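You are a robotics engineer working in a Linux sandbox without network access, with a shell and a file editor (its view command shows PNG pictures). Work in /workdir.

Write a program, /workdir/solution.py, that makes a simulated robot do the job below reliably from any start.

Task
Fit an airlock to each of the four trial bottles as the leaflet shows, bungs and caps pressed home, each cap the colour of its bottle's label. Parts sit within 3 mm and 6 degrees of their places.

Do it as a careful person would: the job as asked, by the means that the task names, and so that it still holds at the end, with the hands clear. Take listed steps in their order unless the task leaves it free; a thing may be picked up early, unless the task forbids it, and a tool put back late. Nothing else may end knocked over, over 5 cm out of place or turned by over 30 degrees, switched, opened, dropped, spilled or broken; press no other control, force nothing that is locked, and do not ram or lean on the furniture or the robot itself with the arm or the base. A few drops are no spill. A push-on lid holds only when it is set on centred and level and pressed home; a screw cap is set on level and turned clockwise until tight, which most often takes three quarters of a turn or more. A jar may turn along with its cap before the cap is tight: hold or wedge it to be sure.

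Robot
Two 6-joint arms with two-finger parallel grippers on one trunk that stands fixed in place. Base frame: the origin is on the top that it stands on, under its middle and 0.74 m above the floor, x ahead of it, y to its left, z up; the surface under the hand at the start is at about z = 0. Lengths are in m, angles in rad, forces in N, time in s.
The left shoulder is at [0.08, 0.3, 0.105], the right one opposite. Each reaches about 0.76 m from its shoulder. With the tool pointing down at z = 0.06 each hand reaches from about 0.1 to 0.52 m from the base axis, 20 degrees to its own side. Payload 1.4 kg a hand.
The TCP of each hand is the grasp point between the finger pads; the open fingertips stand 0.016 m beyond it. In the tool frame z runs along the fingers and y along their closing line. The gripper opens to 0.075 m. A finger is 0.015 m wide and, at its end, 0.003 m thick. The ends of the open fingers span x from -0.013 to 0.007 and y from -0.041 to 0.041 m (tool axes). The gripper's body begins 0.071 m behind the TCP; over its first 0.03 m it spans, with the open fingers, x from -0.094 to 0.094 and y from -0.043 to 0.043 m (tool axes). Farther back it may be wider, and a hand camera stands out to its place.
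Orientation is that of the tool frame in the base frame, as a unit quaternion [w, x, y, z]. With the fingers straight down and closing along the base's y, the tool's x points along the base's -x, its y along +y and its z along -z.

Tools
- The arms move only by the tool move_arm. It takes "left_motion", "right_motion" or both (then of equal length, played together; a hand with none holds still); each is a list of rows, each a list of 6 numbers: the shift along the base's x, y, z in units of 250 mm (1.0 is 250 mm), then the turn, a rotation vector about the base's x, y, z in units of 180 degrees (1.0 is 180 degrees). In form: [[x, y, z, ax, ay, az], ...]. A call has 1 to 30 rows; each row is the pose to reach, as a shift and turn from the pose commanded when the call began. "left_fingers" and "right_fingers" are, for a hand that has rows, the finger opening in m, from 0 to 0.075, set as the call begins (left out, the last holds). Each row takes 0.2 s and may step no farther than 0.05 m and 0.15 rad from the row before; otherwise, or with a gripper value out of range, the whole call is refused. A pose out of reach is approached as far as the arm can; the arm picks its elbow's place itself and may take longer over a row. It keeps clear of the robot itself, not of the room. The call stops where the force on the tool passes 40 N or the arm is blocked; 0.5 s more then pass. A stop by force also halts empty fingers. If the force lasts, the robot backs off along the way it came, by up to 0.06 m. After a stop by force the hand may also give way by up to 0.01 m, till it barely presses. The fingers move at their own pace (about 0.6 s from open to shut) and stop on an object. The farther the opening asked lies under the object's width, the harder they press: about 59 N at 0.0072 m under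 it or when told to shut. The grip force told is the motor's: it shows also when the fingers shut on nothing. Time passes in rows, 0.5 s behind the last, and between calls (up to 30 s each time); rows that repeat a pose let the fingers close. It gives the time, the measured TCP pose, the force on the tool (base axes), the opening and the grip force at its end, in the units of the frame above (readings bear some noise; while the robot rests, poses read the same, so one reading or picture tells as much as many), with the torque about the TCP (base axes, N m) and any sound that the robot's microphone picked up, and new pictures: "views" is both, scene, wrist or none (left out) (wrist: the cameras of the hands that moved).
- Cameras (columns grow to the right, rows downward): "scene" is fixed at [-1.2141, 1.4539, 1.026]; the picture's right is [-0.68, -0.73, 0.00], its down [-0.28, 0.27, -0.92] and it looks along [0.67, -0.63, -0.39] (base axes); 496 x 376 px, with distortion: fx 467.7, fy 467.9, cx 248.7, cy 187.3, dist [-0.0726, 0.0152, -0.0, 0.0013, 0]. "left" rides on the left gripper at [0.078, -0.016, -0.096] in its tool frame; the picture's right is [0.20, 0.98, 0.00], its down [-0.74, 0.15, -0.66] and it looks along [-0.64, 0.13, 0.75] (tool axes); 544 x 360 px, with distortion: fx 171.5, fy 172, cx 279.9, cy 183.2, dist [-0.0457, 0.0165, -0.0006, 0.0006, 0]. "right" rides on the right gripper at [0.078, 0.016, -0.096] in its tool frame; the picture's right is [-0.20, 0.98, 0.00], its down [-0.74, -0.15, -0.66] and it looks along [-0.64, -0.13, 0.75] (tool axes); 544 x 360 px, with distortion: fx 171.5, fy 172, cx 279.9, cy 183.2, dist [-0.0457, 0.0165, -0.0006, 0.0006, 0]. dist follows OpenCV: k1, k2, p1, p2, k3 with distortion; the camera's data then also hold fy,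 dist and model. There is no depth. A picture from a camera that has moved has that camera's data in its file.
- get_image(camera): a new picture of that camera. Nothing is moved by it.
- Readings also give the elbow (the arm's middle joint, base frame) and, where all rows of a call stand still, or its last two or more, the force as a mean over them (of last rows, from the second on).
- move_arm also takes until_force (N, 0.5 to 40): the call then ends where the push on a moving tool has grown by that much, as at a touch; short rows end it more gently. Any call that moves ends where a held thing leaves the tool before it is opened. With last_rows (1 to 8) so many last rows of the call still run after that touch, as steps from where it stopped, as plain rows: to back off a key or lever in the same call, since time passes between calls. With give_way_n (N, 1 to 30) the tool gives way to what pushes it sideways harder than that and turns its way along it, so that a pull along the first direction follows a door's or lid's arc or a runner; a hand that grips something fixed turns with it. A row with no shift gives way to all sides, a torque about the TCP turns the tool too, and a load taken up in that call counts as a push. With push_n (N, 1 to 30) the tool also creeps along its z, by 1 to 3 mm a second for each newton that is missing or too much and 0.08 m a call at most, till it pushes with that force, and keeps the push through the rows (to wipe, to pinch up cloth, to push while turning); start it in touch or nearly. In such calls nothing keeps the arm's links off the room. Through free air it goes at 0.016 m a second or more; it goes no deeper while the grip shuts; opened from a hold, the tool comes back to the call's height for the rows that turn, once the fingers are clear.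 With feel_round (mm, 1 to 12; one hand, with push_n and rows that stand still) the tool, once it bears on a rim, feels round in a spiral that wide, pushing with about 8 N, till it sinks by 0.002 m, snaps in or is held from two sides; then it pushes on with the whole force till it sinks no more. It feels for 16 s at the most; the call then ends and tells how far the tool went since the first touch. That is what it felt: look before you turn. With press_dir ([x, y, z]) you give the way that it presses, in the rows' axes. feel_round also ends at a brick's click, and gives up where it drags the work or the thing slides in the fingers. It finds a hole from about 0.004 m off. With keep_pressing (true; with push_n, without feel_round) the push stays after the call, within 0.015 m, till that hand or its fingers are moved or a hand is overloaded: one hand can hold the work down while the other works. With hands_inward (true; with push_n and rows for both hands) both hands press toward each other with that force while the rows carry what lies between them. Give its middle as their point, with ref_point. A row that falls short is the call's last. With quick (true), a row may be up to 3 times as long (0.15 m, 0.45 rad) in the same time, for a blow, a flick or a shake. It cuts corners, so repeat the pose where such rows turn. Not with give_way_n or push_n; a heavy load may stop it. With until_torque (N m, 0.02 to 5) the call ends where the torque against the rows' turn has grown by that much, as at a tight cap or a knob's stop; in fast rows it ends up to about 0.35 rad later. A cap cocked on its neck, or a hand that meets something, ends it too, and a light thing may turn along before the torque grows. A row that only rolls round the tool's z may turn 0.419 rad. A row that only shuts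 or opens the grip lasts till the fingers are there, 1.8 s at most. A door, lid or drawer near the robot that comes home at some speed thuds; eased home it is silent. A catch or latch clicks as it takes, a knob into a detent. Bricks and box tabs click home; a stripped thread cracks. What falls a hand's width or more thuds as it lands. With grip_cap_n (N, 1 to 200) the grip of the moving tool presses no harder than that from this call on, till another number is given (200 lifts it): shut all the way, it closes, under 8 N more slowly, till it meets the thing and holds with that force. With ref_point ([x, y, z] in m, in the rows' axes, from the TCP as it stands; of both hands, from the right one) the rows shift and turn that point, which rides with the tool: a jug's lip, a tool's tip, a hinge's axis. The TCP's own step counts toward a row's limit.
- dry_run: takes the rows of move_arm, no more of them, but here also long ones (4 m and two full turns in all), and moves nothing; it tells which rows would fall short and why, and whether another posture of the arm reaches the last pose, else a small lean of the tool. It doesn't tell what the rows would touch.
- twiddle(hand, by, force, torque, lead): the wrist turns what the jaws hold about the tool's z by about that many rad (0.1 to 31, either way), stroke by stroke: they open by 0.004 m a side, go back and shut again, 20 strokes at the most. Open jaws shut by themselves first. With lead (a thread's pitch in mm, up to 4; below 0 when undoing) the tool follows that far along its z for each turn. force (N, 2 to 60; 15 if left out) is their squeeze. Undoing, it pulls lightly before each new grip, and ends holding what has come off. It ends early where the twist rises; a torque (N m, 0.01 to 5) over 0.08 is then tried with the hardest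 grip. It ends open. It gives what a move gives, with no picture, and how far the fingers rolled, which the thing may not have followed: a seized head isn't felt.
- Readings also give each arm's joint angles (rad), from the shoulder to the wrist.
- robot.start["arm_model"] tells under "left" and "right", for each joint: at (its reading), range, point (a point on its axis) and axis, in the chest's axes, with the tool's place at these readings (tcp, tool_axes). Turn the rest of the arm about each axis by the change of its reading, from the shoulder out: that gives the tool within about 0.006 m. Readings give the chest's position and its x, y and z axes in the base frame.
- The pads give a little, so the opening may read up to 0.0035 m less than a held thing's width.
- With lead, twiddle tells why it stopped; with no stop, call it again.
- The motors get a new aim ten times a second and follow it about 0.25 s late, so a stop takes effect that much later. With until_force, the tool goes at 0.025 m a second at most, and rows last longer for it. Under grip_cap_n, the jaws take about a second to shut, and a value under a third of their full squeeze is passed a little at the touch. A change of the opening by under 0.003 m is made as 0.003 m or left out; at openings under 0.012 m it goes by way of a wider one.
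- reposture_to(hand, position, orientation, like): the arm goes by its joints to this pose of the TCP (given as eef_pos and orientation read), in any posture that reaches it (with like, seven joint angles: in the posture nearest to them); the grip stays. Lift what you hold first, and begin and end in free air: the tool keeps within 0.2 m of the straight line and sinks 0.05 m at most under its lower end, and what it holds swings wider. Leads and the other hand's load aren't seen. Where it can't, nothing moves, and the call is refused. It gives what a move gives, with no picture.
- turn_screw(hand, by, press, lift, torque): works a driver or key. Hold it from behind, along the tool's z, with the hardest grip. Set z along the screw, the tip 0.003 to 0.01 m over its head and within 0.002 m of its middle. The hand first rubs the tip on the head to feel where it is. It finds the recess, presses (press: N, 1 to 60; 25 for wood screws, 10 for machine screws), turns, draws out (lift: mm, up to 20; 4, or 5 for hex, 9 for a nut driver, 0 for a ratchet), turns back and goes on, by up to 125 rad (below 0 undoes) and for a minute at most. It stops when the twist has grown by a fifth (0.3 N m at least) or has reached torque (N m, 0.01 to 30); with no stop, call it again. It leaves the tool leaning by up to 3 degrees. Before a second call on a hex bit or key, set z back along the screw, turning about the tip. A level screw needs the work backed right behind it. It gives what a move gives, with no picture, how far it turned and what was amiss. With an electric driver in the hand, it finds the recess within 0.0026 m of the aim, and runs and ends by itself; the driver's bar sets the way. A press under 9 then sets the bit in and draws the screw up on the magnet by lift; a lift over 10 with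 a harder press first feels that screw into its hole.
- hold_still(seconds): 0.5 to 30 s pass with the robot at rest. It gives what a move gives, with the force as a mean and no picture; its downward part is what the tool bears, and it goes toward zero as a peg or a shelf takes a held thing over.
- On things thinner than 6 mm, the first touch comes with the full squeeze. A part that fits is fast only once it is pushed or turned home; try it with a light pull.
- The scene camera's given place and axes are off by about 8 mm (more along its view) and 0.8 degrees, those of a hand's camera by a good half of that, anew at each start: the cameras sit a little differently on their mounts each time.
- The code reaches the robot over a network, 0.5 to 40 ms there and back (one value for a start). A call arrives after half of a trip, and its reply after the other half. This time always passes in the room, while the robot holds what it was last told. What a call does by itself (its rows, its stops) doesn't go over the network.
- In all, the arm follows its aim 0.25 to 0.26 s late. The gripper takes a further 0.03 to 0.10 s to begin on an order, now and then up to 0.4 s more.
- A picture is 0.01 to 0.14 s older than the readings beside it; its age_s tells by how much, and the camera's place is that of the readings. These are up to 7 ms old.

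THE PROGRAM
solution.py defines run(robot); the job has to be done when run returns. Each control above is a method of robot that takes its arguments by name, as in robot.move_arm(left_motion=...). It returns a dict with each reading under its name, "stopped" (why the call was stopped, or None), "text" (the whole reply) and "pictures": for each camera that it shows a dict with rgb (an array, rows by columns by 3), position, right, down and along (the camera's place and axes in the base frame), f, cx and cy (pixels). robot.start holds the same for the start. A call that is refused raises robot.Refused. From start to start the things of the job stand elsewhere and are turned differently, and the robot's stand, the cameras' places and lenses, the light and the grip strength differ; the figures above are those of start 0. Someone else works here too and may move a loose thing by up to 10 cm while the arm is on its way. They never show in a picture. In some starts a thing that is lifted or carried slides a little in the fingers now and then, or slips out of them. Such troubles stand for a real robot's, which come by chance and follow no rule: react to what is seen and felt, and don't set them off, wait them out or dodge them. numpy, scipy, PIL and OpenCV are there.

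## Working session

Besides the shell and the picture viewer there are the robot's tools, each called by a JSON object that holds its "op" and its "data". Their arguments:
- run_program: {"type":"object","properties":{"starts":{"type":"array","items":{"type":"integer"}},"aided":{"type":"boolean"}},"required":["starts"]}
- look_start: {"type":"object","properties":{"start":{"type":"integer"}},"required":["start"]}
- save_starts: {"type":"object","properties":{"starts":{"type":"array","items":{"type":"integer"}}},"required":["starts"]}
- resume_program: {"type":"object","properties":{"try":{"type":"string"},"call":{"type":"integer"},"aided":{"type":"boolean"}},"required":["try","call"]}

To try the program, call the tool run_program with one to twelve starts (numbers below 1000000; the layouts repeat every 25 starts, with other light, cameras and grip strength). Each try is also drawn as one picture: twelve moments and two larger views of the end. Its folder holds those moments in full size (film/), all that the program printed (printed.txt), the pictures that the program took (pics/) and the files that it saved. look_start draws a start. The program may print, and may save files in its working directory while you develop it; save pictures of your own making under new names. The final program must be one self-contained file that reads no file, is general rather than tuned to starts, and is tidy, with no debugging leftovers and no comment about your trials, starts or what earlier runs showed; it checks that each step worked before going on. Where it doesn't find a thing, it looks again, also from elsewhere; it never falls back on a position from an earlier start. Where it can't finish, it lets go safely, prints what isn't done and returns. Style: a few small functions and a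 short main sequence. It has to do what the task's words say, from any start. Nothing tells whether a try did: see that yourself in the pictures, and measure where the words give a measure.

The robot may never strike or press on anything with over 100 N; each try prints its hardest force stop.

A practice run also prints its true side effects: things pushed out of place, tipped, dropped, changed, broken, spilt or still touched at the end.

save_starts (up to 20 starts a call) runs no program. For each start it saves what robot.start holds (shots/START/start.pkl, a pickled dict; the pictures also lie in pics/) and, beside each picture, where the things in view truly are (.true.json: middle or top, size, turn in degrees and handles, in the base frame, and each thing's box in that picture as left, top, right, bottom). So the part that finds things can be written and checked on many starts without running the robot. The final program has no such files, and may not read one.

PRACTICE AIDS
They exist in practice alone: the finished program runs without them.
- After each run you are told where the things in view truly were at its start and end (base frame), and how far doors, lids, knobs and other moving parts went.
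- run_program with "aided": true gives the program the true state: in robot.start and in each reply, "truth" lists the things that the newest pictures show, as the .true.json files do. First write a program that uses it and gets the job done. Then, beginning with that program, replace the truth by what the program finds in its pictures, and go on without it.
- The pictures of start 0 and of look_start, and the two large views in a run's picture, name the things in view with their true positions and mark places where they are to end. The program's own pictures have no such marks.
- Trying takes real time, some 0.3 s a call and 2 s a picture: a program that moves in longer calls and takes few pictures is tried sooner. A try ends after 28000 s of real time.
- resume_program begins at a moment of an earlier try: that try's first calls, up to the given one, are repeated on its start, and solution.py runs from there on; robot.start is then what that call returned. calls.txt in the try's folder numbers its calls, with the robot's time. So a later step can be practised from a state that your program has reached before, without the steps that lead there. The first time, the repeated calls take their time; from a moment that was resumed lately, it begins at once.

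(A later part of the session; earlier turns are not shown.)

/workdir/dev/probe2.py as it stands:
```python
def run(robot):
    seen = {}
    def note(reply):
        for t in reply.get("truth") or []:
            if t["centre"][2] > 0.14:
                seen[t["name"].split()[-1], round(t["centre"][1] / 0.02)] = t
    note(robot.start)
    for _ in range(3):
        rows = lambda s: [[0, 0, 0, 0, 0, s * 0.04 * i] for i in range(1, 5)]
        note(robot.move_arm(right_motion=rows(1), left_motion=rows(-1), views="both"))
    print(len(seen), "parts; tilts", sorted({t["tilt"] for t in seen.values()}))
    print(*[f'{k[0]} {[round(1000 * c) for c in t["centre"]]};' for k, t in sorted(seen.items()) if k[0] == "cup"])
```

View /workdir/tmp/m.png

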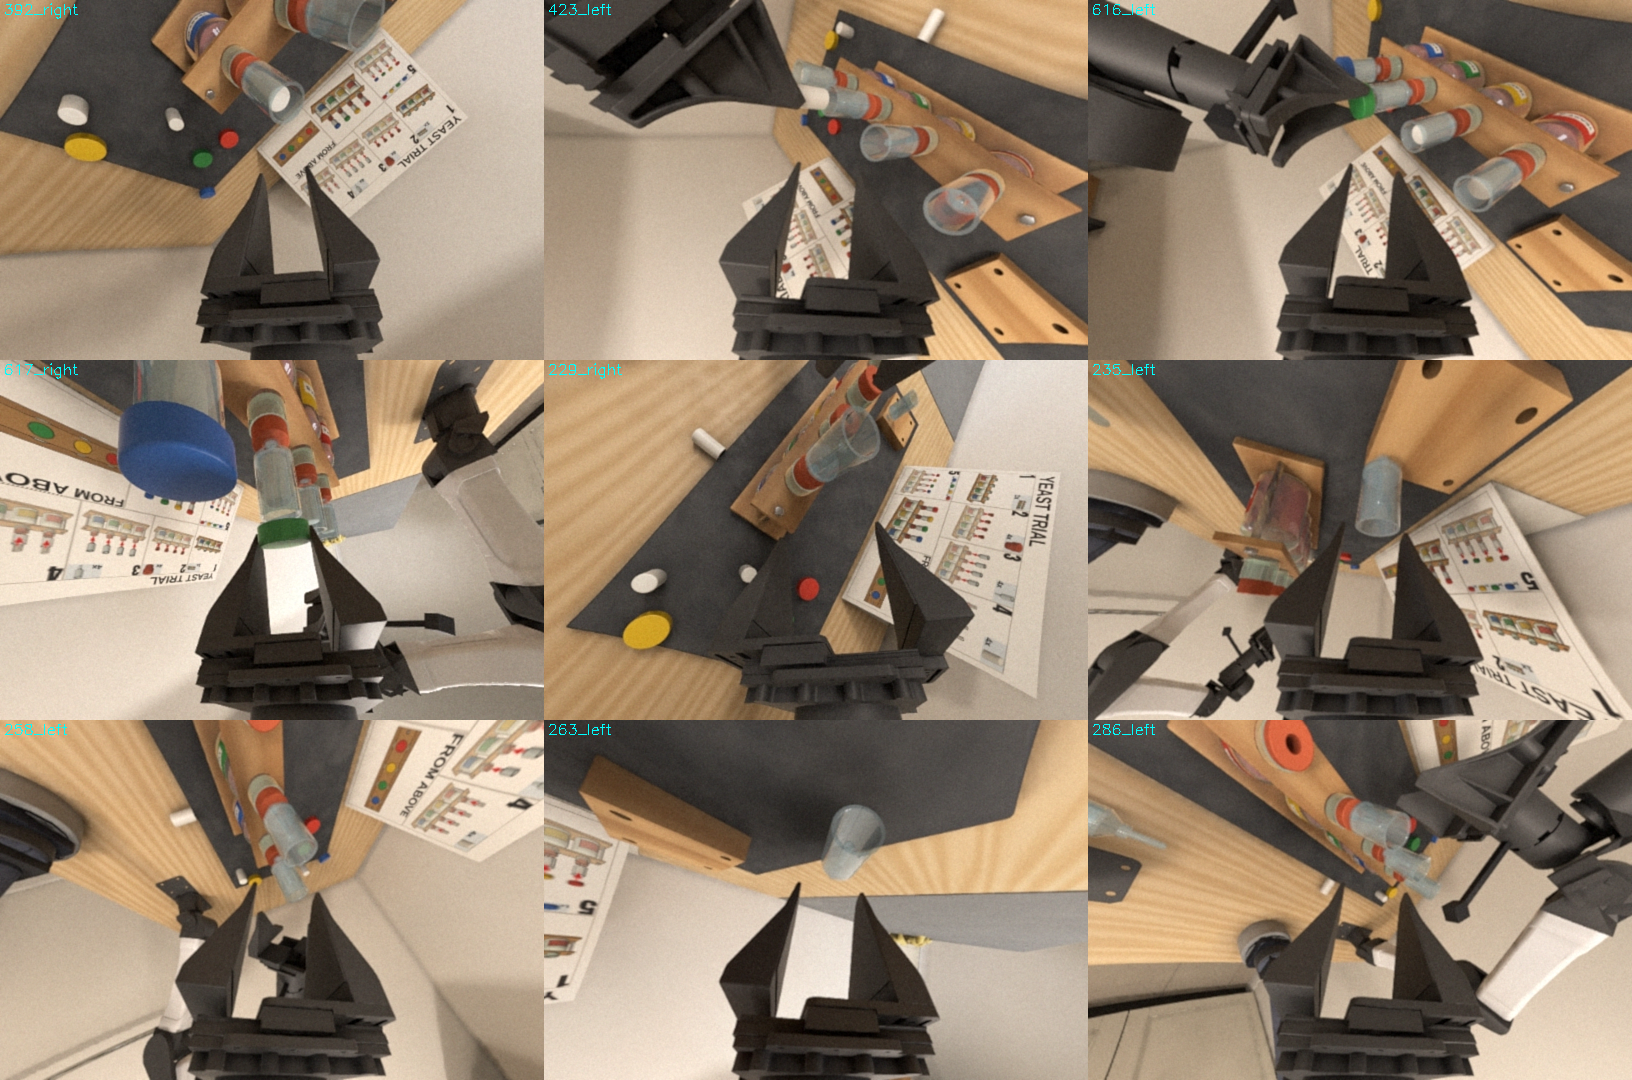

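```bash
cd /workdir; md5sum solution.py
```

```text
1091aef58eda4d164b2b6cdfe57ae950  solution.py
```

{"op": "run_program", "data": {"starts": [924,925,926,927,928,929,930,931,932,933,934,935]}}

```text
start 924: the program ran to its end; ended at 1203 s after 609 calls; force stops 0; side effects: none; picture: runs/086_start924/film.png
truly, at the start (base frame, m): inner cup middle [0.245, -0.36, 0.028], turned 34.0 degrees; airlock body middle [0.351, 0.33, 0.026], turned -48.0 degrees; inner cup middle [0.254, -0.423, 0.028], turned -7.0 degrees; airlock body middle [0.452, 0.307, 0.026], turned -146.0 degrees; inner cup middle [0.407, -0.277, 0.028], turned 23.0 degrees; airlock body middle [0.523, 0.228, 0.027], turned 116.0 degrees; inner cup middle [0.275, -0.303, 0.028], turned -25.0 degrees; bored bung middle [0.203, 0.092, 0.025], turned 136.0 degrees; red airlock cap middle [0.337, -0.271, 0.017], turned 125.0 degrees; bored bung middle [0.172, 0.277, 0.015], turned -126.0 degrees; yellow airlock cap middle [0.486, -0.418, 0.017], turned 23.0 degrees; bored bung middle [0.285, 0.284, 0.025], turned -46.0 degrees; green airlock cap middle [0.495, -0.335, 0.017], turned -117.0 degrees; bored bung middle [0.343, 0.23, 0.025], turned -89.0 degrees; blue airlock cap middle [0.381, -0.364, 0.017], turned 47.0 degrees; yeast trial stand middle [0.295, -0.05, 0.078], turned -90.0 degrees
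truly, at the end (base frame, m): airlock body middle [0.295, -0.17, 0.181], turned -60.0 degrees; inner cup middle [0.294, -0.091, 0.197], turned 71.0 degrees; airlock body middle [0.295, 0.07, 0.181], turned 10.0 degrees; inner cup middle [0.295, -0.17, 0.197], turned 119.0 degrees; airlock body middle [0.295, -0.09, 0.181], turned 51.0 degrees; inner cup middle [0.296, -0.01, 0.197], turned -7.0 degrees; airlock body middle [0.295, -0.01, 0.181], turned -150.0 degrees; inner cup middle [0.295, 0.07, 0.197], turned -21.0 degrees; bored bung middle [0.295, -0.17, 0.146], turned -138.0 degrees; red airlock cap middle [0.295, 0.07, 0.224], turned 109.0 degrees; bored bung middle [0.295, 0.07, 0.146], turned -118.0 degrees; yellow airlock cap middle [0.295, -0.01, 0.224], turned 95.0 degrees; bored bung middle [0.295, -0.01, 0.146], turned -175.0 degrees; green airlock cap middle [0.295, -0.09, 0.224], turned -153.0 degrees; bored bung middle [0.295, -0.09, 0.146], turned -141.0 degrees; blue airlock cap middle [0.295, -0.17, 0.224], turned 103.0 degrees

start 925: the program ran to its end; ended at 1499 s after 745 calls; force stops 0; side effects: none; picture: runs/086_start925/film.png
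truly, at the start (base frame, m): airlock body middle [0.222, 0.349, 0.026], turned 114.0 degrees; inner cup middle [0.2, -0.14, 0.028], turned -4.0 degrees; airlock body middle [0.388, 0.338, 0.026], turned 116.0 degrees; inner cup middle [0.216, -0.195, 0.028], turned 38.0 degrees; airlock body middle [0.491, 0.381, 0.026], turned -9.0 degrees; inner cup middle [0.372, -0.251, 0.028], turned -95.0 degrees; airlock body middle [0.525, 0.288, 0.046], turned -82.0 degrees; inner cup middle [0.273, -0.201, 0.028], turned 163.0 degrees; bored bung middle [0.17, 0.3, 0.016], turned -94.0 degrees; red airlock cap middle [0.484, -0.393, 0.013], turned -30.0 degrees; bored bung middle [0.261, 0.232, 0.025], turned 80.0 degrees; yellow airlock cap middle [0.277, -0.386, 0.015], turned 110.0 degrees; bored bung middle [0.325, 0.375, 0.025], turned 72.0 degrees; green airlock cap middle [0.278, -0.292, 0.017], turned -125.0 degrees; bored bung middle [0.349, 0.279, 0.025], turned 17.0 degrees; blue airlock cap middle [0.369, -0.335, 0.017], turned -32.0 degrees
truly, at the end (base frame, m): airlock body middle [0.295, -0.04, 0.181], turned 46.0 degrees; inner cup middle [0.295, -0.04, 0.197], turned 28.0 degrees; airlock body middle [0.295, 0.12, 0.181], turned 16.0 degrees; inner cup middle [0.295, 0.04, 0.197], turned 78.0 degrees; airlock body middle [0.295, 0.04, 0.181], turned 114.0 degrees; airlock body middle [0.295, -0.12, 0.181], turned 139.0 degrees; inner cup middle [0.294, 0.12, 0.197], turned 143.0 degrees; bored bung middle [0.295, 0.12, 0.146], turned 5.0 degrees; red airlock cap middle [0.295, 0.12, 0.224], turned 115.0 degrees; bored bung middle [0.295, -0.04, 0.146], turned 60.0 degrees; yellow airlock cap middle [0.295, 0.04, 0.224], turned -86.0 degrees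; bored bung middle [0.295, -0.12, 0.146], turned 13.0 degrees; green airlock cap middle [0.295, -0.04, 0.224], turned -30.0 degrees; blue airlock cap middle [0.295, -0.12, 0.224], turned -152.0 degrees

start 926: the program ran to its end; ended at 1444 s after 717 calls; force stops 0; side effects: none; picture: runs/086_start926/film.png
truly, at the start (base frame, m): airlock body middle [0.395, 0.275, 0.056], turned -90.0 degrees; inner cup middle [0.306, -0.349, 0.01], turned -177.0 degrees; airlock body middle [0.328, 0.407, 0.026], turned 2.0 degrees; inner cup middle [0.514, -0.315, 0.028], turned 51.0 degrees; airlock body middle [0.498, 0.44, 0.046], turned -153.0 degrees; inner cup middle [0.541, -0.235, 0.01], turned -93.0 degrees; airlock body middle [0.348, 0.328, 0.026], turned -6.0 degrees; inner cup middle [0.466, -0.301, 0.028], turned 178.0 degrees; bored bung middle [0.494, 0.38, 0.025], turned 150.0 degrees; red airlock cap middle [0.316, -0.231, 0.017], turned -146.0 degrees; bored bung middle [0.298, 0.356, 0.025], turned 89.0 degrees; yellow airlock cap middle [0.197, -0.086, 0.017], turned -115.0 degrees; bored bung middle [0.219, 0.408, 0.025], turned -36.0 degrees; green airlock cap middle [0.247, -0.242, 0.017], turned -116.0 degrees; bored bung middle [0.421, 0.409, 0.025], turned 25.0 degrees; blue airlock cap middle [0.391, -0.188, 0.017], turned -166.0 degrees
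truly, at the end (base frame, m): airlock body middle [0.295, 0.01, 0.181], turned -99.0 degrees; inner cup middle [0.295, 0.09, 0.197], turned 4.0 degrees; airlock body middle [0.295, 0.09, 0.181], turned 145.0 degrees; inner cup middle [0.295, 0.009, 0.197], turned 140.0 degrees; airlock body middle [0.296, -0.07, 0.181], turned 177.0 degrees; inner cup middle [0.295, 0.17, 0.197], turned -36.0 degrees; airlock body middle [0.295, 0.17, 0.181], turned 66.0 degrees; inner cup middle [0.294, -0.07, 0.197], turned -102.0 degrees; bored bung middle [0.295, 0.09, 0.146], turned -15.0 degrees; red airlock cap middle [0.295, 0.17, 0.224], turned -162.0 degrees; bored bung middle [0.295, 0.17, 0.146], turned -9.0 degrees; yellow airlock cap middle [0.295, 0.09, 0.224], turned 173.0 degrees; bored bung middle [0.295, -0.07, 0.146], turned -112.0 degrees; green airlock cap middle [0.295, 0.01, 0.224], turned -17.0 degrees; bored bung middle [0.295, 0.01, 0.146], turned -113.0 degrees; blue airlock cap middle [0.296, -0.07, 0.224], turned -155.0 degrees

start 927: the program ran to its end; ended at 1560 s after 777 calls; force stops 0; side effects: none; picture: runs/086_start927/film.png
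truly, at the start (base frame, m): airlock body middle [0.395, 0.225, 0.056], turned -90.0 degrees; inner cup middle [0.357, -0.373, 0.028], turned 55.0 degrees; airlock body middle [0.362, 0.352, 0.026], turned 14.0 degrees; inner cup middle [0.506, -0.399, 0.01], turned 179.0 degrees; airlock body middle [0.32, 0.272, 0.026], turned 77.0 degrees; inner cup middle [0.228, -0.354, 0.028], turned -77.0 degrees; airlock body middle [0.529, 0.258, 0.017], turned -78.0 degrees; inner cup middle [0.433, -0.359, 0.028], turned 91.0 degrees; red airlock cap middle [0.409, -0.299, 0.017], turned 176.0 degrees; bored bung middle [0.458, 0.354, 0.025], turned -39.0 degrees; yellow airlock cap middle [0.523, -0.329, 0.014], turned 87.0 degrees; bored bung middle [0.219, 0.127, 0.025], turned 179.0 degrees; green airlock cap middle [0.206, -0.127, 0.017], turned 124.0 degrees; bored bung middle [0.222, 0.348, 0.025], turned 47.0 degrees; blue airlock cap middle [0.303, -0.3, 0.017], turned 17.0 degrees; black work board middle [0.355, 0.0, 0.018], turned -90.0 degrees
truly, at the end (base frame, m): airlock body middle [0.295, -0.12, 0.181], turned -66.0 degrees; airlock body middle [0.295, -0.04, 0.181], turned 70.0 degrees; inner cup middle [0.295, 0.12, 0.197], turned -93.0 degrees; airlock body middle [0.295, 0.04, 0.181], turned -154.0 degrees; inner cup middle [0.295, 0.04, 0.197], turned 20.0 degrees; airlock body middle [0.295, 0.12, 0.181], turned 155.0 degrees; inner cup middle [0.296, -0.039, 0.197], turned -172.0 degrees; bored bung middle [0.295, -0.12, 0.146], turned -29.0 degrees; red airlock cap middle [0.295, 0.12, 0.224], turned 175.0 degrees; bored bung middle [0.295, 0.04, 0.146], turned 134.0 degrees; yellow airlock cap middle [0.295, 0.04, 0.224], turned 157.0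 degrees; bored bung middle [0.295, 0.12, 0.146], turned 87.0 degrees; green airlock cap middle [0.295, -0.04, 0.224], turned -171.0 degrees; bored bung middle [0.295, -0.04, 0.146], turned 68.0 degrees; blue airlock cap middle [0.295, -0.12, 0.224], turned 35.0 degrees

start 928: the program ran to its end; ended at 1252 s after 606 calls; force stops 0; side effects: none; picture: runs/086_start928/film.png
truly, at the start (base frame, m): airlock body middle [0.523, 0.321, 0.046], turned 179.0 degrees; inner cup middle [0.256, -0.265, 0.028], turned -17.0 degrees; airlock body middle [0.338, 0.347, 0.026], turned 140.0 degrees; inner cup middle [0.242, -0.358, 0.019], turned 143.0 degrees; inner cup middle [0.416, -0.353, 0.01], turned -6.0 degrees; airlock body middle [0.453, 0.383, 0.026], turned -99.0 degrees; inner cup middle [0.415, -0.218, 0.028], turned -52.0 degrees; bored bung middle [0.271, 0.452, 0.015], turned 172.0 degrees; red airlock cap middle [0.399, -0.278, 0.017], turned 115.0 degrees; bored bung middle [0.389, 0.457, 0.016], turned 128.0 degrees; yellow airlock cap middle [0.33, -0.315, 0.017], turned -84.0 degrees; bored bung middle [0.261, 0.27, 0.025], turned -5.0 degrees; green airlock cap middle [0.523, -0.214, 0.014], turned 30.0 degrees; bored bung middle [0.222, 0.427, 0.025], turned -94.0 degrees; blue airlock cap middle [0.314, -0.179, 0.017], turned 102.0 degrees; black work board middle [0.355, 0.05, 0.018], turned -90.0 degrees
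truly, at the end (base frame, m): airlock body middle [0.295, -0.07, 0.181], turned 134.0 degrees; inner cup middle [0.296, 0.009, 0.197], turned 45.0 degrees; airlock body middle [0.295, 0.09, 0.181], turned 64.0 degrees; inner cup middle [0.295, 0.089, 0.197], turned -118.0 degrees; airlock body middle [0.295, 0.01, 0.181], turned 86.0 degrees; inner cup middle [0.295, 0.17, 0.197], turned 63.0 degrees; airlock body middle [0.295, 0.17, 0.181], turned 83.0 degrees; inner cup middle [0.294, -0.07, 0.197], turned 99.0 degrees; bored bung middle [0.295, 0.17, 0.146], turned -20.0 degrees; red airlock cap middle [0.295, 0.17, 0.224], turned 104.0 degrees; bored bung middle [0.295, 0.01, 0.146], turned -64.0 degrees; yellow airlock cap middle [0.295, 0.09, 0.224], turned -39.0 degrees; bored bung middle [0.295, 0.09, 0.146], turned -16.0 degrees; green airlock cap middle [0.295, 0.01, 0.224], turned 120.0 degrees; bored bung middle [0.295, -0.07, 0.146], turned 170.0 degrees; blue airlock cap middle [0.295, -0.07, 0.224], turned 74.0 degrees

start 929: the program ran to its end; ended at 1292 s after 629 calls; force stops 0; side effects: none; picture: runs/086_start929/film.png
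truly, at the start (base frame, m): airlock body middle [0.254, 0.222, 0.026], turned -47.0 degrees; inner cup middle [0.393, -0.339, 0.028], turned -88.0 degrees; airlock body middle [0.48, 0.294, 0.026], turned 65.0 degrees; inner cup middle [0.535, -0.311, 0.01], turned 83.0 degrees; airlock body middle [0.336, 0.184, 0.026], turned 2.0 degrees; inner cup middle [0.317, -0.326, 0.028], turned -143.0 degrees; airlock body middle [0.418, 0.334, 0.025], turned -14.0 degrees; inner cup middle [0.462, -0.375, 0.028], turned -46.0 degrees; bored bung middle [0.325, 0.352, 0.015], turned -12.0 degrees; red airlock cap middle [0.339, -0.41, 0.017], turned -113.0 degrees; bored bung middle [0.333, 0.264, 0.025], turned -124.0 degrees; yellow airlock cap middle [0.201, -0.216, 0.017], turned 92.0 degrees; bored bung middle [0.177, 0.196, 0.015], turned 90.0 degrees; green airlock cap middle [0.418, -0.437, 0.014], turned -18.0 degrees; bored bung middle [0.236, 0.325, 0.025], turned -55.0 degrees; blue airlock cap middle [0.235, -0.336, 0.017], turned 36.0 degrees
truly, at the end (base frame, m): airlock body middle [0.295, -0.17, 0.181], turned 85.0 degrees; inner cup middle [0.295, -0.089, 0.197], turned 2.0 degrees; airlock body middle [0.295, -0.01, 0.181], turned 82.0 degrees; inner cup middle [0.295, 0.069, 0.197], turned 39.0 degrees; airlock body middle [0.295, 0.07, 0.181], turned -1.0 degrees; inner cup middle [0.294, -0.01, 0.197], turned -113.0 degrees; airlock body middle [0.295, -0.09, 0.181], turned -69.0 degrees; inner cup middle [0.295, -0.171, 0.197], turned 92.0 degrees; bored bung middle [0.295, -0.01, 0.146], turned 128.0 degrees; red airlock cap middle [0.295, 0.07, 0.224], turned -48.0 degrees; bored bung middle [0.295, -0.09, 0.146], turned -141.0 degrees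; yellow airlock cap middle [0.295, -0.01, 0.224], turned -171.0 degrees; bored bung middle [0.295, 0.07, 0.146], turned -144.0 degrees; green airlock cap middle [0.295, -0.09, 0.224], turned 135.0 degrees; bored bung middle [0.295, -0.17, 0.146], turned -50.0 degrees; blue airlock cap middle [0.295, -0.17, 0.224], turned 28.0 degrees

start 930: the program ran to its end; ended at 1181 s after 577 calls; force stops 0; side effects: none; picture: runs/086_start930/film.png
truly, at the start (base frame, m): airlock body middle [0.242, 0.317, 0.026], turned -70.0 degrees; inner cup middle [0.218, -0.206, 0.028], turned 117.0 degrees; airlock body middle [0.335, 0.317, 0.026], turned -100.0 degrees; inner cup middle [0.392, -0.414, 0.028], turned 98.0 degrees; airlock body middle [0.465, 0.175, 0.056], turned -90.0 degrees; inner cup middle [0.454, -0.317, 0.028], turned 108.0 degrees; airlock body middle [0.36, 0.207, 0.037], turned -25.0 degrees; inner cup middle [0.286, -0.35, 0.028], turned -15.0 degrees; bored bung middle [0.544, 0.324, 0.015], turned -84.0 degrees; red airlock cap middle [0.377, -0.281, 0.017], turned 135.0 degrees; bored bung middle [0.282, 0.213, 0.025], turned 2.0 degrees; yellow airlock cap middle [0.452, -0.441, 0.013], turned -34.0 degrees; bored bung middle [0.46, 0.323, 0.025], turned 108.0 degrees; green airlock cap middle [0.247, -0.41, 0.017], turned -168.0 degrees; bored bung middle [0.341, 0.236, 0.025], turned 147.0 degrees; blue airlock cap middle [0.464, -0.375, 0.017], turned 13.0 degrees
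truly, at the end (base frame, m): airlock body middle [0.295, -0.01, 0.181], turned 122.0 degrees; inner cup middle [0.295, 0.07, 0.197], turned 177.0 degrees; airlock body middle [0.295, -0.09, 0.181], turned 82.0 degrees; inner cup middle [0.295, -0.091, 0.197], turned -83.0 degrees; airlock body middle [0.295, -0.17, 0.181], turned -177.0 degrees; inner cup middle [0.296, -0.169, 0.197], turned -113.0 degrees; airlock body middle [0.295, 0.07, 0.181], turned 172.0 degrees; inner cup middle [0.296, -0.01, 0.197], turned 26.0 degrees; bored bung middle [0.295, 0.07, 0.146], turned -79.0 degrees; red airlock cap middle [0.295, 0.07, 0.224], turned 106.0 degrees; bored bung middle [0.295, -0.17, 0.146], turned -71.0 degrees; yellow airlock cap middle [0.295, -0.01, 0.224], turned 128.0 degrees; bored bung middle [0.295, -0.09, 0.146], turned 27.0 degrees; green airlock cap middle [0.295, -0.09, 0.224], turned -132.0 degrees; bored bung middle [0.295, -0.01, 0.146], turned 170.0 degrees; blue airlock cap middle [0.295, -0.17, 0.224], turned 90.0 degrees
the body is not where it was seen

start 931: the program ran to its end; ended at 1588 s after 805 calls; force stops 0; side effects: none; picture: runs/086_start931/film.png
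truly, at the start (base frame, m): airlock body middle [0.215, 0.416, 0.026], turned 65.0 degrees; inner cup middle [0.387, -0.19, 0.028], turned 146.0 degrees; airlock body middle [0.306, 0.408, 0.026], turned 3.0 degrees; inner cup middle [0.309, -0.18, 0.028], turned -85.0 degrees; inner cup middle [0.286, -0.224, 0.028], turned 163.0 degrees; airlock body middle [0.497, 0.368, 0.026], turned -120.0 degrees; inner cup middle [0.218, -0.064, 0.028], turned 59.0 degrees; bored bung middle [0.364, 0.448, 0.015], turned -148.0 degrees; red airlock cap middle [0.465, -0.175, 0.017], turned -90.0 degrees; bored bung middle [0.329, 0.291, 0.025], turned -101.0 degrees; yellow airlock cap middle [0.243, -0.32, 0.017], turned 39.0 degrees; bored bung middle [0.417, 0.459, 0.016], turned -180.0 degrees; green airlock cap middle [0.483, -0.296, 0.017], turned -144.0 degrees; bored bung middle [0.201, 0.161, 0.025], turned -71.0 degrees; blue airlock cap middle [0.404, -0.253, 0.017], turned -128.0 degrees; black work board middle [0.355, 0.05, 0.018], turned -90.0 degrees
truly, at the end (base frame, m): airlock body middle [0.295, 0.01, 0.181], turned 73.0 degrees; inner cup middle [0.294, -0.071, 0.197], turned -166.0 degrees; airlock body middle [0.295, -0.07, 0.181], turned 85.0 degrees; inner cup middle [0.295, 0.089, 0.197], turned -123.0 degrees; airlock body middle [0.295, 0.17, 0.181], turned -52.0 degrees; inner cup middle [0.294, 0.01, 0.197], turned -159.0 degrees; airlock body middle [0.295, 0.09, 0.181], turned 3.0 degrees; inner cup middle [0.295, 0.17, 0.197], turned 49.0 degrees; bored bung middle [0.295, 0.17, 0.146], turned 176.0 degrees; red airlock cap middle [0.295, 0.17, 0.224], turned -32.0 degrees; bored bung middle [0.295, 0.01, 0.146], turned -101.0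 degrees; yellow airlock cap middle [0.295, 0.09, 0.224], turned 167.0 degrees; bored bung middle [0.295, 0.09, 0.146], turned 169.0 degrees; green airlock cap middle [0.295, 0.01, 0.224], turned -156.0 degrees; bored bung middle [0.295, -0.07, 0.146], turned -152.0 degrees; blue airlock cap middle [0.295, -0.07, 0.224], turned -98.0 degrees
the cap is not where it was seen

start 932: the program ran to its end; ended at 1389 s after 675 calls; force stops 0; side effects: none; picture: runs/086_start932/film.png
truly, at the start (base frame, m): inner cup middle [0.198, -0.063, 0.028], turned 65.0 degrees; airlock body middle [0.421, 0.402, 0.026], turned -47.0 degrees; inner cup middle [0.275, -0.302, 0.028], turned 121.0 degrees; airlock body middle [0.465, 0.275, 0.056], turned -90.0 degrees; inner cup middle [0.407, -0.189, 0.028], turned 139.0 degrees; airlock body middle [0.321, 0.285, 0.026], turned -10.0 degrees; inner cup middle [0.229, -0.185, 0.028], turned -166.0 degrees; bored bung middle [0.259, 0.294, 0.025], turned 163.0 degrees; red airlock cap middle [0.208, -0.127, 0.017], turned -43.0 degrees; bored bung middle [0.281, 0.375, 0.025], turned -109.0 degrees; yellow airlock cap middle [0.41, -0.308, 0.017], turned -179.0 degrees; bored bung middle [0.537, 0.304, 0.015], turned 91.0 degrees; green airlock cap middle [0.511, -0.235, 0.017], turned -25.0 degrees; bored bung middle [0.466, 0.399, 0.025], turned 147.0 degrees; blue airlock cap middle [0.225, -0.233, 0.017], turned -96.0 degrees; black work board middle [0.355, 0.05, 0.018], turned -90.0 degrees
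truly, at the end (base frame, m): airlock body middle [0.295, 0.01, 0.181], turned -4.0 degrees; inner cup middle [0.294, 0.01, 0.197], turned 58.0 degrees; airlock body middle [0.295, 0.09, 0.181], turned -133.0 degrees; inner cup middle [0.295, 0.09, 0.197], turned -151.0 degrees; airlock body middle [0.295, -0.07, 0.181], turned -94.0 degrees; inner cup middle [0.295, -0.07, 0.197], turned 120.0 degrees; airlock body middle [0.295, 0.17, 0.181], turned 40.0 degrees; inner cup middle [0.295, 0.17, 0.197], turned 175.0 degrees; bored bung middle [0.295, 0.01, 0.146], turned 117.0 degrees; red airlock cap middle [0.295, 0.17, 0.224], turned 176.0 degrees; bored bung middle [0.295, -0.07, 0.146], turned 167.0 degrees; yellow airlock cap middle [0.295, 0.09, 0.224], turned -142.0 degrees; bored bung middle [0.295, 0.17, 0.146], turned 11.0 degrees; green airlock cap middle [0.295, 0.01, 0.224], turned -47.0 degrees; bored bung middle [0.295, 0.09, 0.146], turned 101.0 degrees; blue airlock cap middle [0.295, -0.07, 0.224], turned -131.0 degrees

start 933: the program ran to its end; ended at 1333 s after 654 calls; force stops 0; side effects: none; picture: runs/086_start933/film.png
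truly, at the start (base frame, m): airlock body middle [0.396, 0.44, 0.046], turned -76.0 degrees; inner cup middle [0.2, -0.083, 0.028], turned 47.0 degrees; airlock body middle [0.176, 0.296, 0.017], turned 96.0 degrees; inner cup middle [0.327, -0.323, 0.028], turned -25.0 degrees; airlock body middle [0.471, 0.424, 0.026], turned -42.0 degrees; inner cup middle [0.244, -0.179, 0.028], turned -180.0 degrees; airlock body middle [0.564, 0.417, 0.017], turned 142.0 degrees; inner cup middle [0.322, -0.2, 0.028], turned 106.0 degrees; bored bung middle [0.235, 0.393, 0.025], turned -6.0 degrees; red airlock cap middle [0.395, -0.315, 0.017], turned 1.0 degrees; bored bung middle [0.323, 0.352, 0.025], turned -1.0 degrees; yellow airlock cap middle [0.238, -0.27, 0.017], turned 68.0 degrees; bored bung middle [0.22, 0.333, 0.025], turned -51.0 degrees; green airlock cap middle [0.487, -0.185, 0.017], turned -160.0 degrees; bored bung middle [0.305, 0.445, 0.016], turned -6.0 degrees; blue airlock cap middle [0.501, -0.288, 0.017], turned -20.0 degrees
truly, at the end (base frame, m): inner cup middle [0.295, 0.17, 0.197], turned 53.0 degrees; airlock body middle [0.295, 0.17, 0.181], turned -173.0 degrees; airlock body middle [0.295, 0.01, 0.181], turned 109.0 degrees; inner cup middle [0.294, 0.01, 0.197], turned -159.0 degrees; airlock body middle [0.295, 0.09, 0.181], turned 172.0 degrees; inner cup middle [0.295, 0.09, 0.197], turned 136.0 degrees; bored bung middle [0.295, 0.09, 0.146], turned -158.0 degrees; red airlock cap middle [0.295, 0.17, 0.224], turned 37.0 degrees; bored bung middle [0.295, 0.01, 0.146], turned -93.0 degrees; yellow airlock cap middle [0.295, 0.09, 0.224], turned 130.0 degrees; bored bung middle [0.295, -0.07, 0.146], turned -141.0 degrees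; green airlock cap middle [0.295, 0.01, 0.224], turned 173.0 degrees; bored bung middle [0.295, 0.17, 0.146], turned -159.0 degrees; blue airlock cap middle [0.295, -0.07, 0.224], turned -31.0 degrees; yeast trial stand middle [0.295, 0.05, 0.078], turned -90.0 degrees

start 934: the program ran to its end; ended at 1476 s after 727 calls; force stops 0; side effects: none; picture: runs/086_start934/film.png
truly, at the start (base frame, m): airlock body middle [0.474, 0.402, 0.026], turned -136.0 degrees; inner cup middle [0.206, 0.152, 0.028], turned -149.0 degrees; airlock body middle [0.328, 0.413, 0.026], turned -48.0 degrees; inner cup middle [0.319, -0.215, 0.028], turned 97.0 degrees; airlock body middle [0.256, 0.424, 0.026], turned -103.0 degrees; inner cup middle [0.166, -0.067, 0.01], turned 89.0 degrees; airlock body middle [0.566, 0.368, 0.017], turned -47.0 degrees; inner cup middle [0.447, -0.315, 0.028], turned 139.0 degrees; bored bung middle [0.226, 0.308, 0.025], turned -46.0 degrees; red airlock cap middle [0.371, -0.227, 0.017], turned 84.0 degrees; bored bung middle [0.373, 0.487, 0.016], turned -145.0 degrees; yellow airlock cap middle [0.348, -0.304, 0.017], turned -118.0 degrees; bored bung middle [0.284, 0.283, 0.025], turned 169.0 degrees; green airlock cap middle [0.248, -0.312, 0.017], turned 151.0 degrees; bored bung middle [0.294, 0.351, 0.025], turned 24.0 degrees; blue airlock cap middle [0.455, -0.237, 0.017], turned 135.0 degrees
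truly, at the end (base frame, m): airlock body middle [0.295, 0.01, 0.181], turned 105.0 degrees; airlock body middle [0.296, 0.09, 0.181], turned -97.0 degrees; inner cup middle [0.295, 0.09, 0.197], turned 170.0 degrees; airlock body middle [0.295, -0.07, 0.181], turned 78.0 degrees; inner cup middle [0.296, 0.17, 0.197], turned -127.0 degrees; airlock body middle [0.295, 0.17, 0.181], turned 175.0 degrees; bored bung middle [0.295, -0.07, 0.146], turned -91.0 degrees; red airlock cap middle [0.295, 0.17, 0.224], turned 79.0 degrees; bored bung middle [0.295, 0.17, 0.146], turned -27.0 degrees; yellow airlock cap middle [0.296, 0.09, 0.224], turned -81.0 degrees; bored bung middle [0.295, 0.09, 0.146], turned -91.0 degrees; green airlock cap middle [0.295, 0.01, 0.224], turned -139.0 degrees; bored bung middle [0.295, 0.01, 0.146], turned 4.0 degrees; blue airlock cap middle [0.295, -0.07, 0.224], turned 171.0 degrees; yeast trial stand middle [0.295, 0.05, 0.078], turned -90.0 degrees; black work board middle [0.355, 0.05, 0.018], turned -90.0 degrees
the right arm was held up: stopped in row 8 (right hand): the held thing left the tool; the commanded pose is now the measured one

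start 935: the program ran to its end; ended at 1230 s after 605 calls; force stops 0; side effects: none; picture: runs/086_start935/film.png
truly, at the start (base frame, m): airlock body middle [0.273, 0.188, 0.026], turned -3.0 degrees; inner cup middle [0.449, -0.421, 0.028], turned 4.0 degrees; airlock body middle [0.188, 0.2, 0.046], turned -27.0 degrees; inner cup middle [0.273, -0.261, 0.028], turned -15.0 degrees; airlock body middle [0.465, 0.175, 0.056], turned -90.0 degrees; inner cup middle [0.229, -0.396, 0.028], turned 78.0 degrees; airlock body middle [0.396, 0.293, 0.026], turned 115.0 degrees; inner cup middle [0.246, -0.455, 0.019], turned 146.0 degrees; bored bung middle [0.338, 0.319, 0.025], turned -166.0 degrees; red airlock cap middle [0.304, -0.38, 0.017], turned 158.0 degrees; bored bung middle [0.543, 0.263, 0.015], turned 99.0 degrees; yellow airlock cap middle [0.369, -0.444, 0.013], turned -19.0 degrees; bored bung middle [0.254, 0.319, 0.025], turned 66.0 degrees; green airlock cap middle [0.461, -0.295, 0.017], turned 109.0 degrees; bored bung middle [0.442, 0.362, 0.016], turned -170.0 degrees; blue airlock cap middle [0.393, -0.301, 0.017], turned 79.0 degrees
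truly, at the end (base frame, m): airlock body middle [0.295, 0.07, 0.181], turned 94.0 degrees; inner cup middle [0.295, -0.17, 0.197], turned 92.0 degrees; airlock body middle [0.295, -0.17, 0.181], turned -35.0 degrees; inner cup middle [0.294, 0.07, 0.197], turned -55.0 degrees; airlock body middle [0.295, -0.09, 0.181], turned -89.0 degrees; inner cup middle [0.294, -0.09, 0.197], turned -131.0 degrees; airlock body middle [0.295, -0.01, 0.181], turned -3.0 degrees; inner cup middle [0.295, -0.011, 0.197], turned -124.0 degrees; bored bung middle [0.295, -0.17, 0.146], turned 177.0 degrees; red airlock cap middle [0.295, 0.07, 0.224], turned -144.0 degrees; bored bung middle [0.295, 0.07, 0.146], turned 104.0 degrees; yellow airlock cap middle [0.295, -0.01, 0.224], turned 147.0 degrees; bored bung middle [0.295, -0.09, 0.146], turned 18.0 degrees; green airlock cap middle [0.295, -0.09, 0.224], turned 172.0 degrees; bored bung middle [0.295, -0.01, 0.146], turned 71.0 degrees; blue airlock cap middle [0.295, -0.17, 0.224], turned 117.0 degrees
```

```bash
cd /workdir
for s in 925 927 933 934; do tail -1 runs/086_start$s/calls.txt; done; cp dev/probe2.py solution.py
```

```text
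745 1498.7 s move_arm
777 1559.8 s move_arm
654 1333.1 s move_arm
727 1476.1 s move_arm
```

{"op": "resume_program", "data": {"try": "086_start934", "call": 727, "aided": true}}

```text
start 934: the program ran to its end; ended at 1479 s after 3 calls; force stops 0; side effects: none; picture: runs/087_start934/film.png
truly, at the start (base frame, m): airlock body middle [0.474, 0.402, 0.026], turned -136.0 degrees; inner cup middle [0.206, 0.152, 0.028], turned -149.0 degrees; airlock body middle [0.328, 0.413, 0.026], turned -48.0 degrees; inner cup middle [0.319, -0.215, 0.028], turned 97.0 degrees; airlock body middle [0.256, 0.424, 0.026], turned -103.0 degrees; inner cup middle [0.166, -0.067, 0.01], turned 89.0 degrees; airlock body middle [0.566, 0.368, 0.017], turned -47.0 degrees; inner cup middle [0.447, -0.315, 0.028], turned 139.0 degrees; bored bung middle [0.226, 0.308, 0.025], turned -46.0 degrees; red airlock cap middle [0.371, -0.227, 0.017], turned 84.0 degrees; bored bung middle [0.373, 0.487, 0.016], turned -145.0 degrees; yellow airlock cap middle [0.348, -0.304, 0.017], turned -118.0 degrees; bored bung middle [0.284, 0.283, 0.025], turned 169.0 degrees; green airlock cap middle [0.248, -0.312, 0.017], turned 151.0 degrees; bored bung middle [0.294, 0.351, 0.025], turned 24.0 degrees; blue airlock cap middle [0.455, -0.237, 0.017], turned 135.0 degrees
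truly, at the end (base frame, m): airlock body middle [0.295, 0.01, 0.181], turned 105.0 degrees; airlock body middle [0.296, 0.09, 0.181], turned -97.0 degrees; inner cup middle [0.295, 0.09, 0.197], turned 170.0 degrees; airlock body middle [0.295, -0.07, 0.181], turned 78.0 degrees; inner cup middle [0.296, 0.17, 0.197], turned -127.0 degrees; airlock body middle [0.295, 0.17, 0.181], turned 175.0 degrees; bored bung middle [0.295, -0.07, 0.146], turned -91.0 degrees; red airlock cap middle [0.295, 0.17, 0.224], turned 79.0 degrees; bored bung middle [0.295, 0.17, 0.146], turned -27.0 degrees; yellow airlock cap middle [0.296, 0.09, 0.224], turned -81.0 degrees; bored bung middle [0.295, 0.09, 0.146], turned -91.0 degrees; green airlock cap middle [0.295, 0.01, 0.224], turned -139.0 degrees; bored bung middle [0.295, 0.01, 0.146], turned 4.0 degrees; blue airlock cap middle [0.295, -0.07, 0.224], turned 171.0 degrees; yeast trial stand middle [0.295, 0.05, 0.078], turned -90.0 degrees; black work board middle [0.355, 0.05, 0.018], turned -90.0 degrees
16 parts; tilts [0]
cup [295, -71, 197]; cup [295, 11, 197]; cup [295, 90, 197]; cup [296, 170, 197];
```

{"op": "resume_program", "data": {"try": "086_start933", "call": 654, "aided": true}}

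```text
start 933: the program ran to its end; ended at 1336 s after 3 calls; force stops 0; side effects: none; picture: runs/088_start933/film.png
truly, at the start (base frame, m): airlock body middle [0.396, 0.44, 0.046], turned -76.0 degrees; inner cup middle [0.2, -0.083, 0.028], turned 47.0 degrees; airlock body middle [0.176, 0.296, 0.017], turned 96.0 degrees; inner cup middle [0.327, -0.323, 0.028], turned -25.0 degrees; airlock body middle [0.471, 0.424, 0.026], turned -42.0 degrees; inner cup middle [0.244, -0.179, 0.028], turned -180.0 degrees; airlock body middle [0.564, 0.417, 0.017], turned 142.0 degrees; inner cup middle [0.322, -0.2, 0.028], turned 106.0 degrees; bored bung middle [0.235, 0.393, 0.025], turned -6.0 degrees; red airlock cap middle [0.395, -0.315, 0.017], turned 1.0 degrees; bored bung middle [0.323, 0.352, 0.025], turned -1.0 degrees; yellow airlock cap middle [0.238, -0.27, 0.017], turned 68.0 degrees; bored bung middle [0.22, 0.333, 0.025], turned -51.0 degrees; green airlock cap middle [0.487, -0.185, 0.017], turned -160.0 degrees; bored bung middle [0.305, 0.445, 0.016], turned -6.0 degrees; blue airlock cap middle [0.501, -0.288, 0.017], turned -20.0 degrees
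truly, at the end (base frame, m): airlock body middle [0.295, -0.07, 0.181], turned -59.0 degrees; inner cup middle [0.295, 0.17, 0.197], turned 53.0 degrees; airlock body middle [0.295, 0.17, 0.181], turned -173.0 degrees; airlock body middle [0.295, 0.09, 0.181], turned 172.0 degrees; inner cup middle [0.295, 0.09, 0.197], turned 136.0 degrees; bored bung middle [0.295, 0.09, 0.146], turned -158.0 degrees; red airlock cap middle [0.295, 0.17, 0.224], turned 37.0 degrees; yellow airlock cap middle [0.295, 0.09, 0.224], turned 130.0 degrees; bored bung middle [0.295, -0.07, 0.146], turned -141.0 degrees; green airlock cap middle [0.295, 0.01, 0.224], turned 173.0 degrees; bored bung middle [0.295, 0.17, 0.146], turned -159.0 degrees; blue airlock cap middle [0.295, -0.07, 0.224], turned -31.0 degrees; yeast trial stand middle [0.295, 0.05, 0.078], turned -90.0 degrees
16 parts; tilts [0]
cup [295, -69, 197]; cup [294, 10, 197]; cup [295, 90, 197]; cup [295, 170, 197];
```

{"op": "resume_program", "data": {"try": "086_start927", "call": 777, "aided": true}}

```text
start 927: the program ran to its end; ended at 1563 s after 3 calls; force stops 0; side effects: none; picture: runs/089_start927/film.png
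truly, at the start (base frame, m): airlock body middle [0.395, 0.225, 0.056], turned -90.0 degrees; inner cup middle [0.357, -0.373, 0.028], turned 55.0 degrees; airlock body middle [0.362, 0.352, 0.026], turned 14.0 degrees; inner cup middle [0.506, -0.399, 0.01], turned 179.0 degrees; airlock body middle [0.32, 0.272, 0.026], turned 77.0 degrees; inner cup middle [0.228, -0.354, 0.028], turned -77.0 degrees; airlock body middle [0.529, 0.258, 0.017], turned -78.0 degrees; inner cup middle [0.433, -0.359, 0.028], turned 91.0 degrees; red airlock cap middle [0.409, -0.299, 0.017], turned 176.0 degrees; bored bung middle [0.458, 0.354, 0.025], turned -39.0 degrees; yellow airlock cap middle [0.523, -0.329, 0.014], turned 87.0 degrees; bored bung middle [0.219, 0.127, 0.025], turned 179.0 degrees; green airlock cap middle [0.206, -0.127, 0.017], turned 124.0 degrees; bored bung middle [0.222, 0.348, 0.025], turned 47.0 degrees; blue airlock cap middle [0.303, -0.3, 0.017], turned 17.0 degrees; black work board middle [0.355, 0.0, 0.018], turned -90.0 degrees
truly, at the end (base frame, m): airlock body middle [0.295, -0.12, 0.181], turned -66.0 degrees; inner cup middle [0.295, -0.12, 0.197], turned 148.0 degrees; airlock body middle [0.295, -0.04, 0.181], turned 70.0 degrees; inner cup middle [0.295, 0.12, 0.197], turned -93.0 degrees; airlock body middle [0.295, 0.04, 0.181], turned -154.0 degrees; airlock body middle [0.295, 0.12, 0.181], turned 155.0 degrees; bored bung middle [0.295, -0.12, 0.146], turned -29.0 degrees; red airlock cap middle [0.295, 0.12, 0.224], turned 175.0 degrees; yellow airlock cap middle [0.295, 0.04, 0.224], turned 157.0 degrees; bored bung middle [0.295, 0.12, 0.146], turned 87.0 degrees; green airlock cap middle [0.295, -0.04, 0.224], turned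 -171.0 degrees; bored bung middle [0.295, -0.04, 0.146], turned 68.0 degrees; blue airlock cap middle [0.295, -0.12, 0.224], turned 35.0 degrees
16 parts; tilts [0]
cup [295, -120, 197]; cup [296, -39, 197]; cup [295, 40, 197]; cup [295, 120, 197];
```

{"op": "resume_program", "data": {"try": "086_start925", "call": 745, "aided": true}}

```text
start 925: the program ran to its end; ended at 1502 s after 3 calls; force stops 0; side effects: none; picture: runs/090_start925/film.png
truly, at the start (base frame, m): airlock body middle [0.222, 0.349, 0.026], turned 114.0 degrees; inner cup middle [0.2, -0.14, 0.028], turned -4.0 degrees; airlock body middle [0.388, 0.338, 0.026], turned 116.0 degrees; inner cup middle [0.216, -0.195, 0.028], turned 38.0 degrees; airlock body middle [0.491, 0.381, 0.026], turned -9.0 degrees; inner cup middle [0.372, -0.251, 0.028], turned -95.0 degrees; airlock body middle [0.525, 0.288, 0.046], turned -82.0 degrees; inner cup middle [0.273, -0.201, 0.028], turned 163.0 degrees; bored bung middle [0.17, 0.3, 0.016], turned -94.0 degrees; red airlock cap middle [0.484, -0.393, 0.013], turned -30.0 degrees; bored bung middle [0.261, 0.232, 0.025], turned 80.0 degrees; yellow airlock cap middle [0.277, -0.386, 0.015], turned 110.0 degrees; bored bung middle [0.325, 0.375, 0.025], turned 72.0 degrees; green airlock cap middle [0.278, -0.292, 0.017], turned -125.0 degrees; bored bung middle [0.349, 0.279, 0.025], turned 17.0 degrees; blue airlock cap middle [0.369, -0.335, 0.017], turned -32.0 degrees
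truly, at the end (base frame, m): airlock body middle [0.295, -0.04, 0.181], turned 46.0 degrees; airlock body middle [0.295, 0.12, 0.181], turned 16.0 degrees; airlock body middle [0.295, 0.04, 0.181], turned 114.0 degrees; inner cup middle [0.294, -0.12, 0.197], turned -105.0 degrees; airlock body middle [0.295, -0.12, 0.181], turned 139.0 degrees; inner cup middle [0.294, 0.12, 0.197], turned 143.0 degrees; bored bung middle [0.295, 0.12, 0.146], turned 5.0 degrees; red airlock cap middle [0.295, 0.12, 0.224], turned 115.0 degrees; bored bung middle [0.295, -0.04, 0.146], turned 60.0 degrees; yellow airlock cap middle [0.295, 0.04, 0.224], turned -86.0 degrees; bored bung middle [0.295, -0.12, 0.146], turned 13.0 degrees; green airlock cap middle [0.295, -0.04, 0.224], turned -30.0 degrees; blue airlock cap middle [0.295, -0.12, 0.224], turned -152.0 degrees
16 parts; tilts [0]
cup [294, -120, 197]; cup [295, -40, 197]; cup [295, 40, 197]; cup [294, 120, 197];
```

```bash
cd /workdir; cp final_v14.py solution.py; md5sum solution.py runs/086_start935/solution.py runs/080_start912/solution.py
```

```text
1091aef58eda4d164b2b6cdfe57ae950  solution.py
1091aef58eda4d164b2b6cdfe57ae950  runs/086_start935/solution.py
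1091aef58eda4d164b2b6cdfe57ae950  runs/080_start912/solution.py
```

```bash
cd /workdir && md5sum solution.py final_v14.py && python -m py_compile solution.py && echo compiled && wc -l solution.py
```

```text
1091aef58eda4d164b2b6cdfe57ae950  solution.py
1091aef58eda4d164b2b6cdfe57ae950  final_v14.py
compiled
1861 solution.py
```

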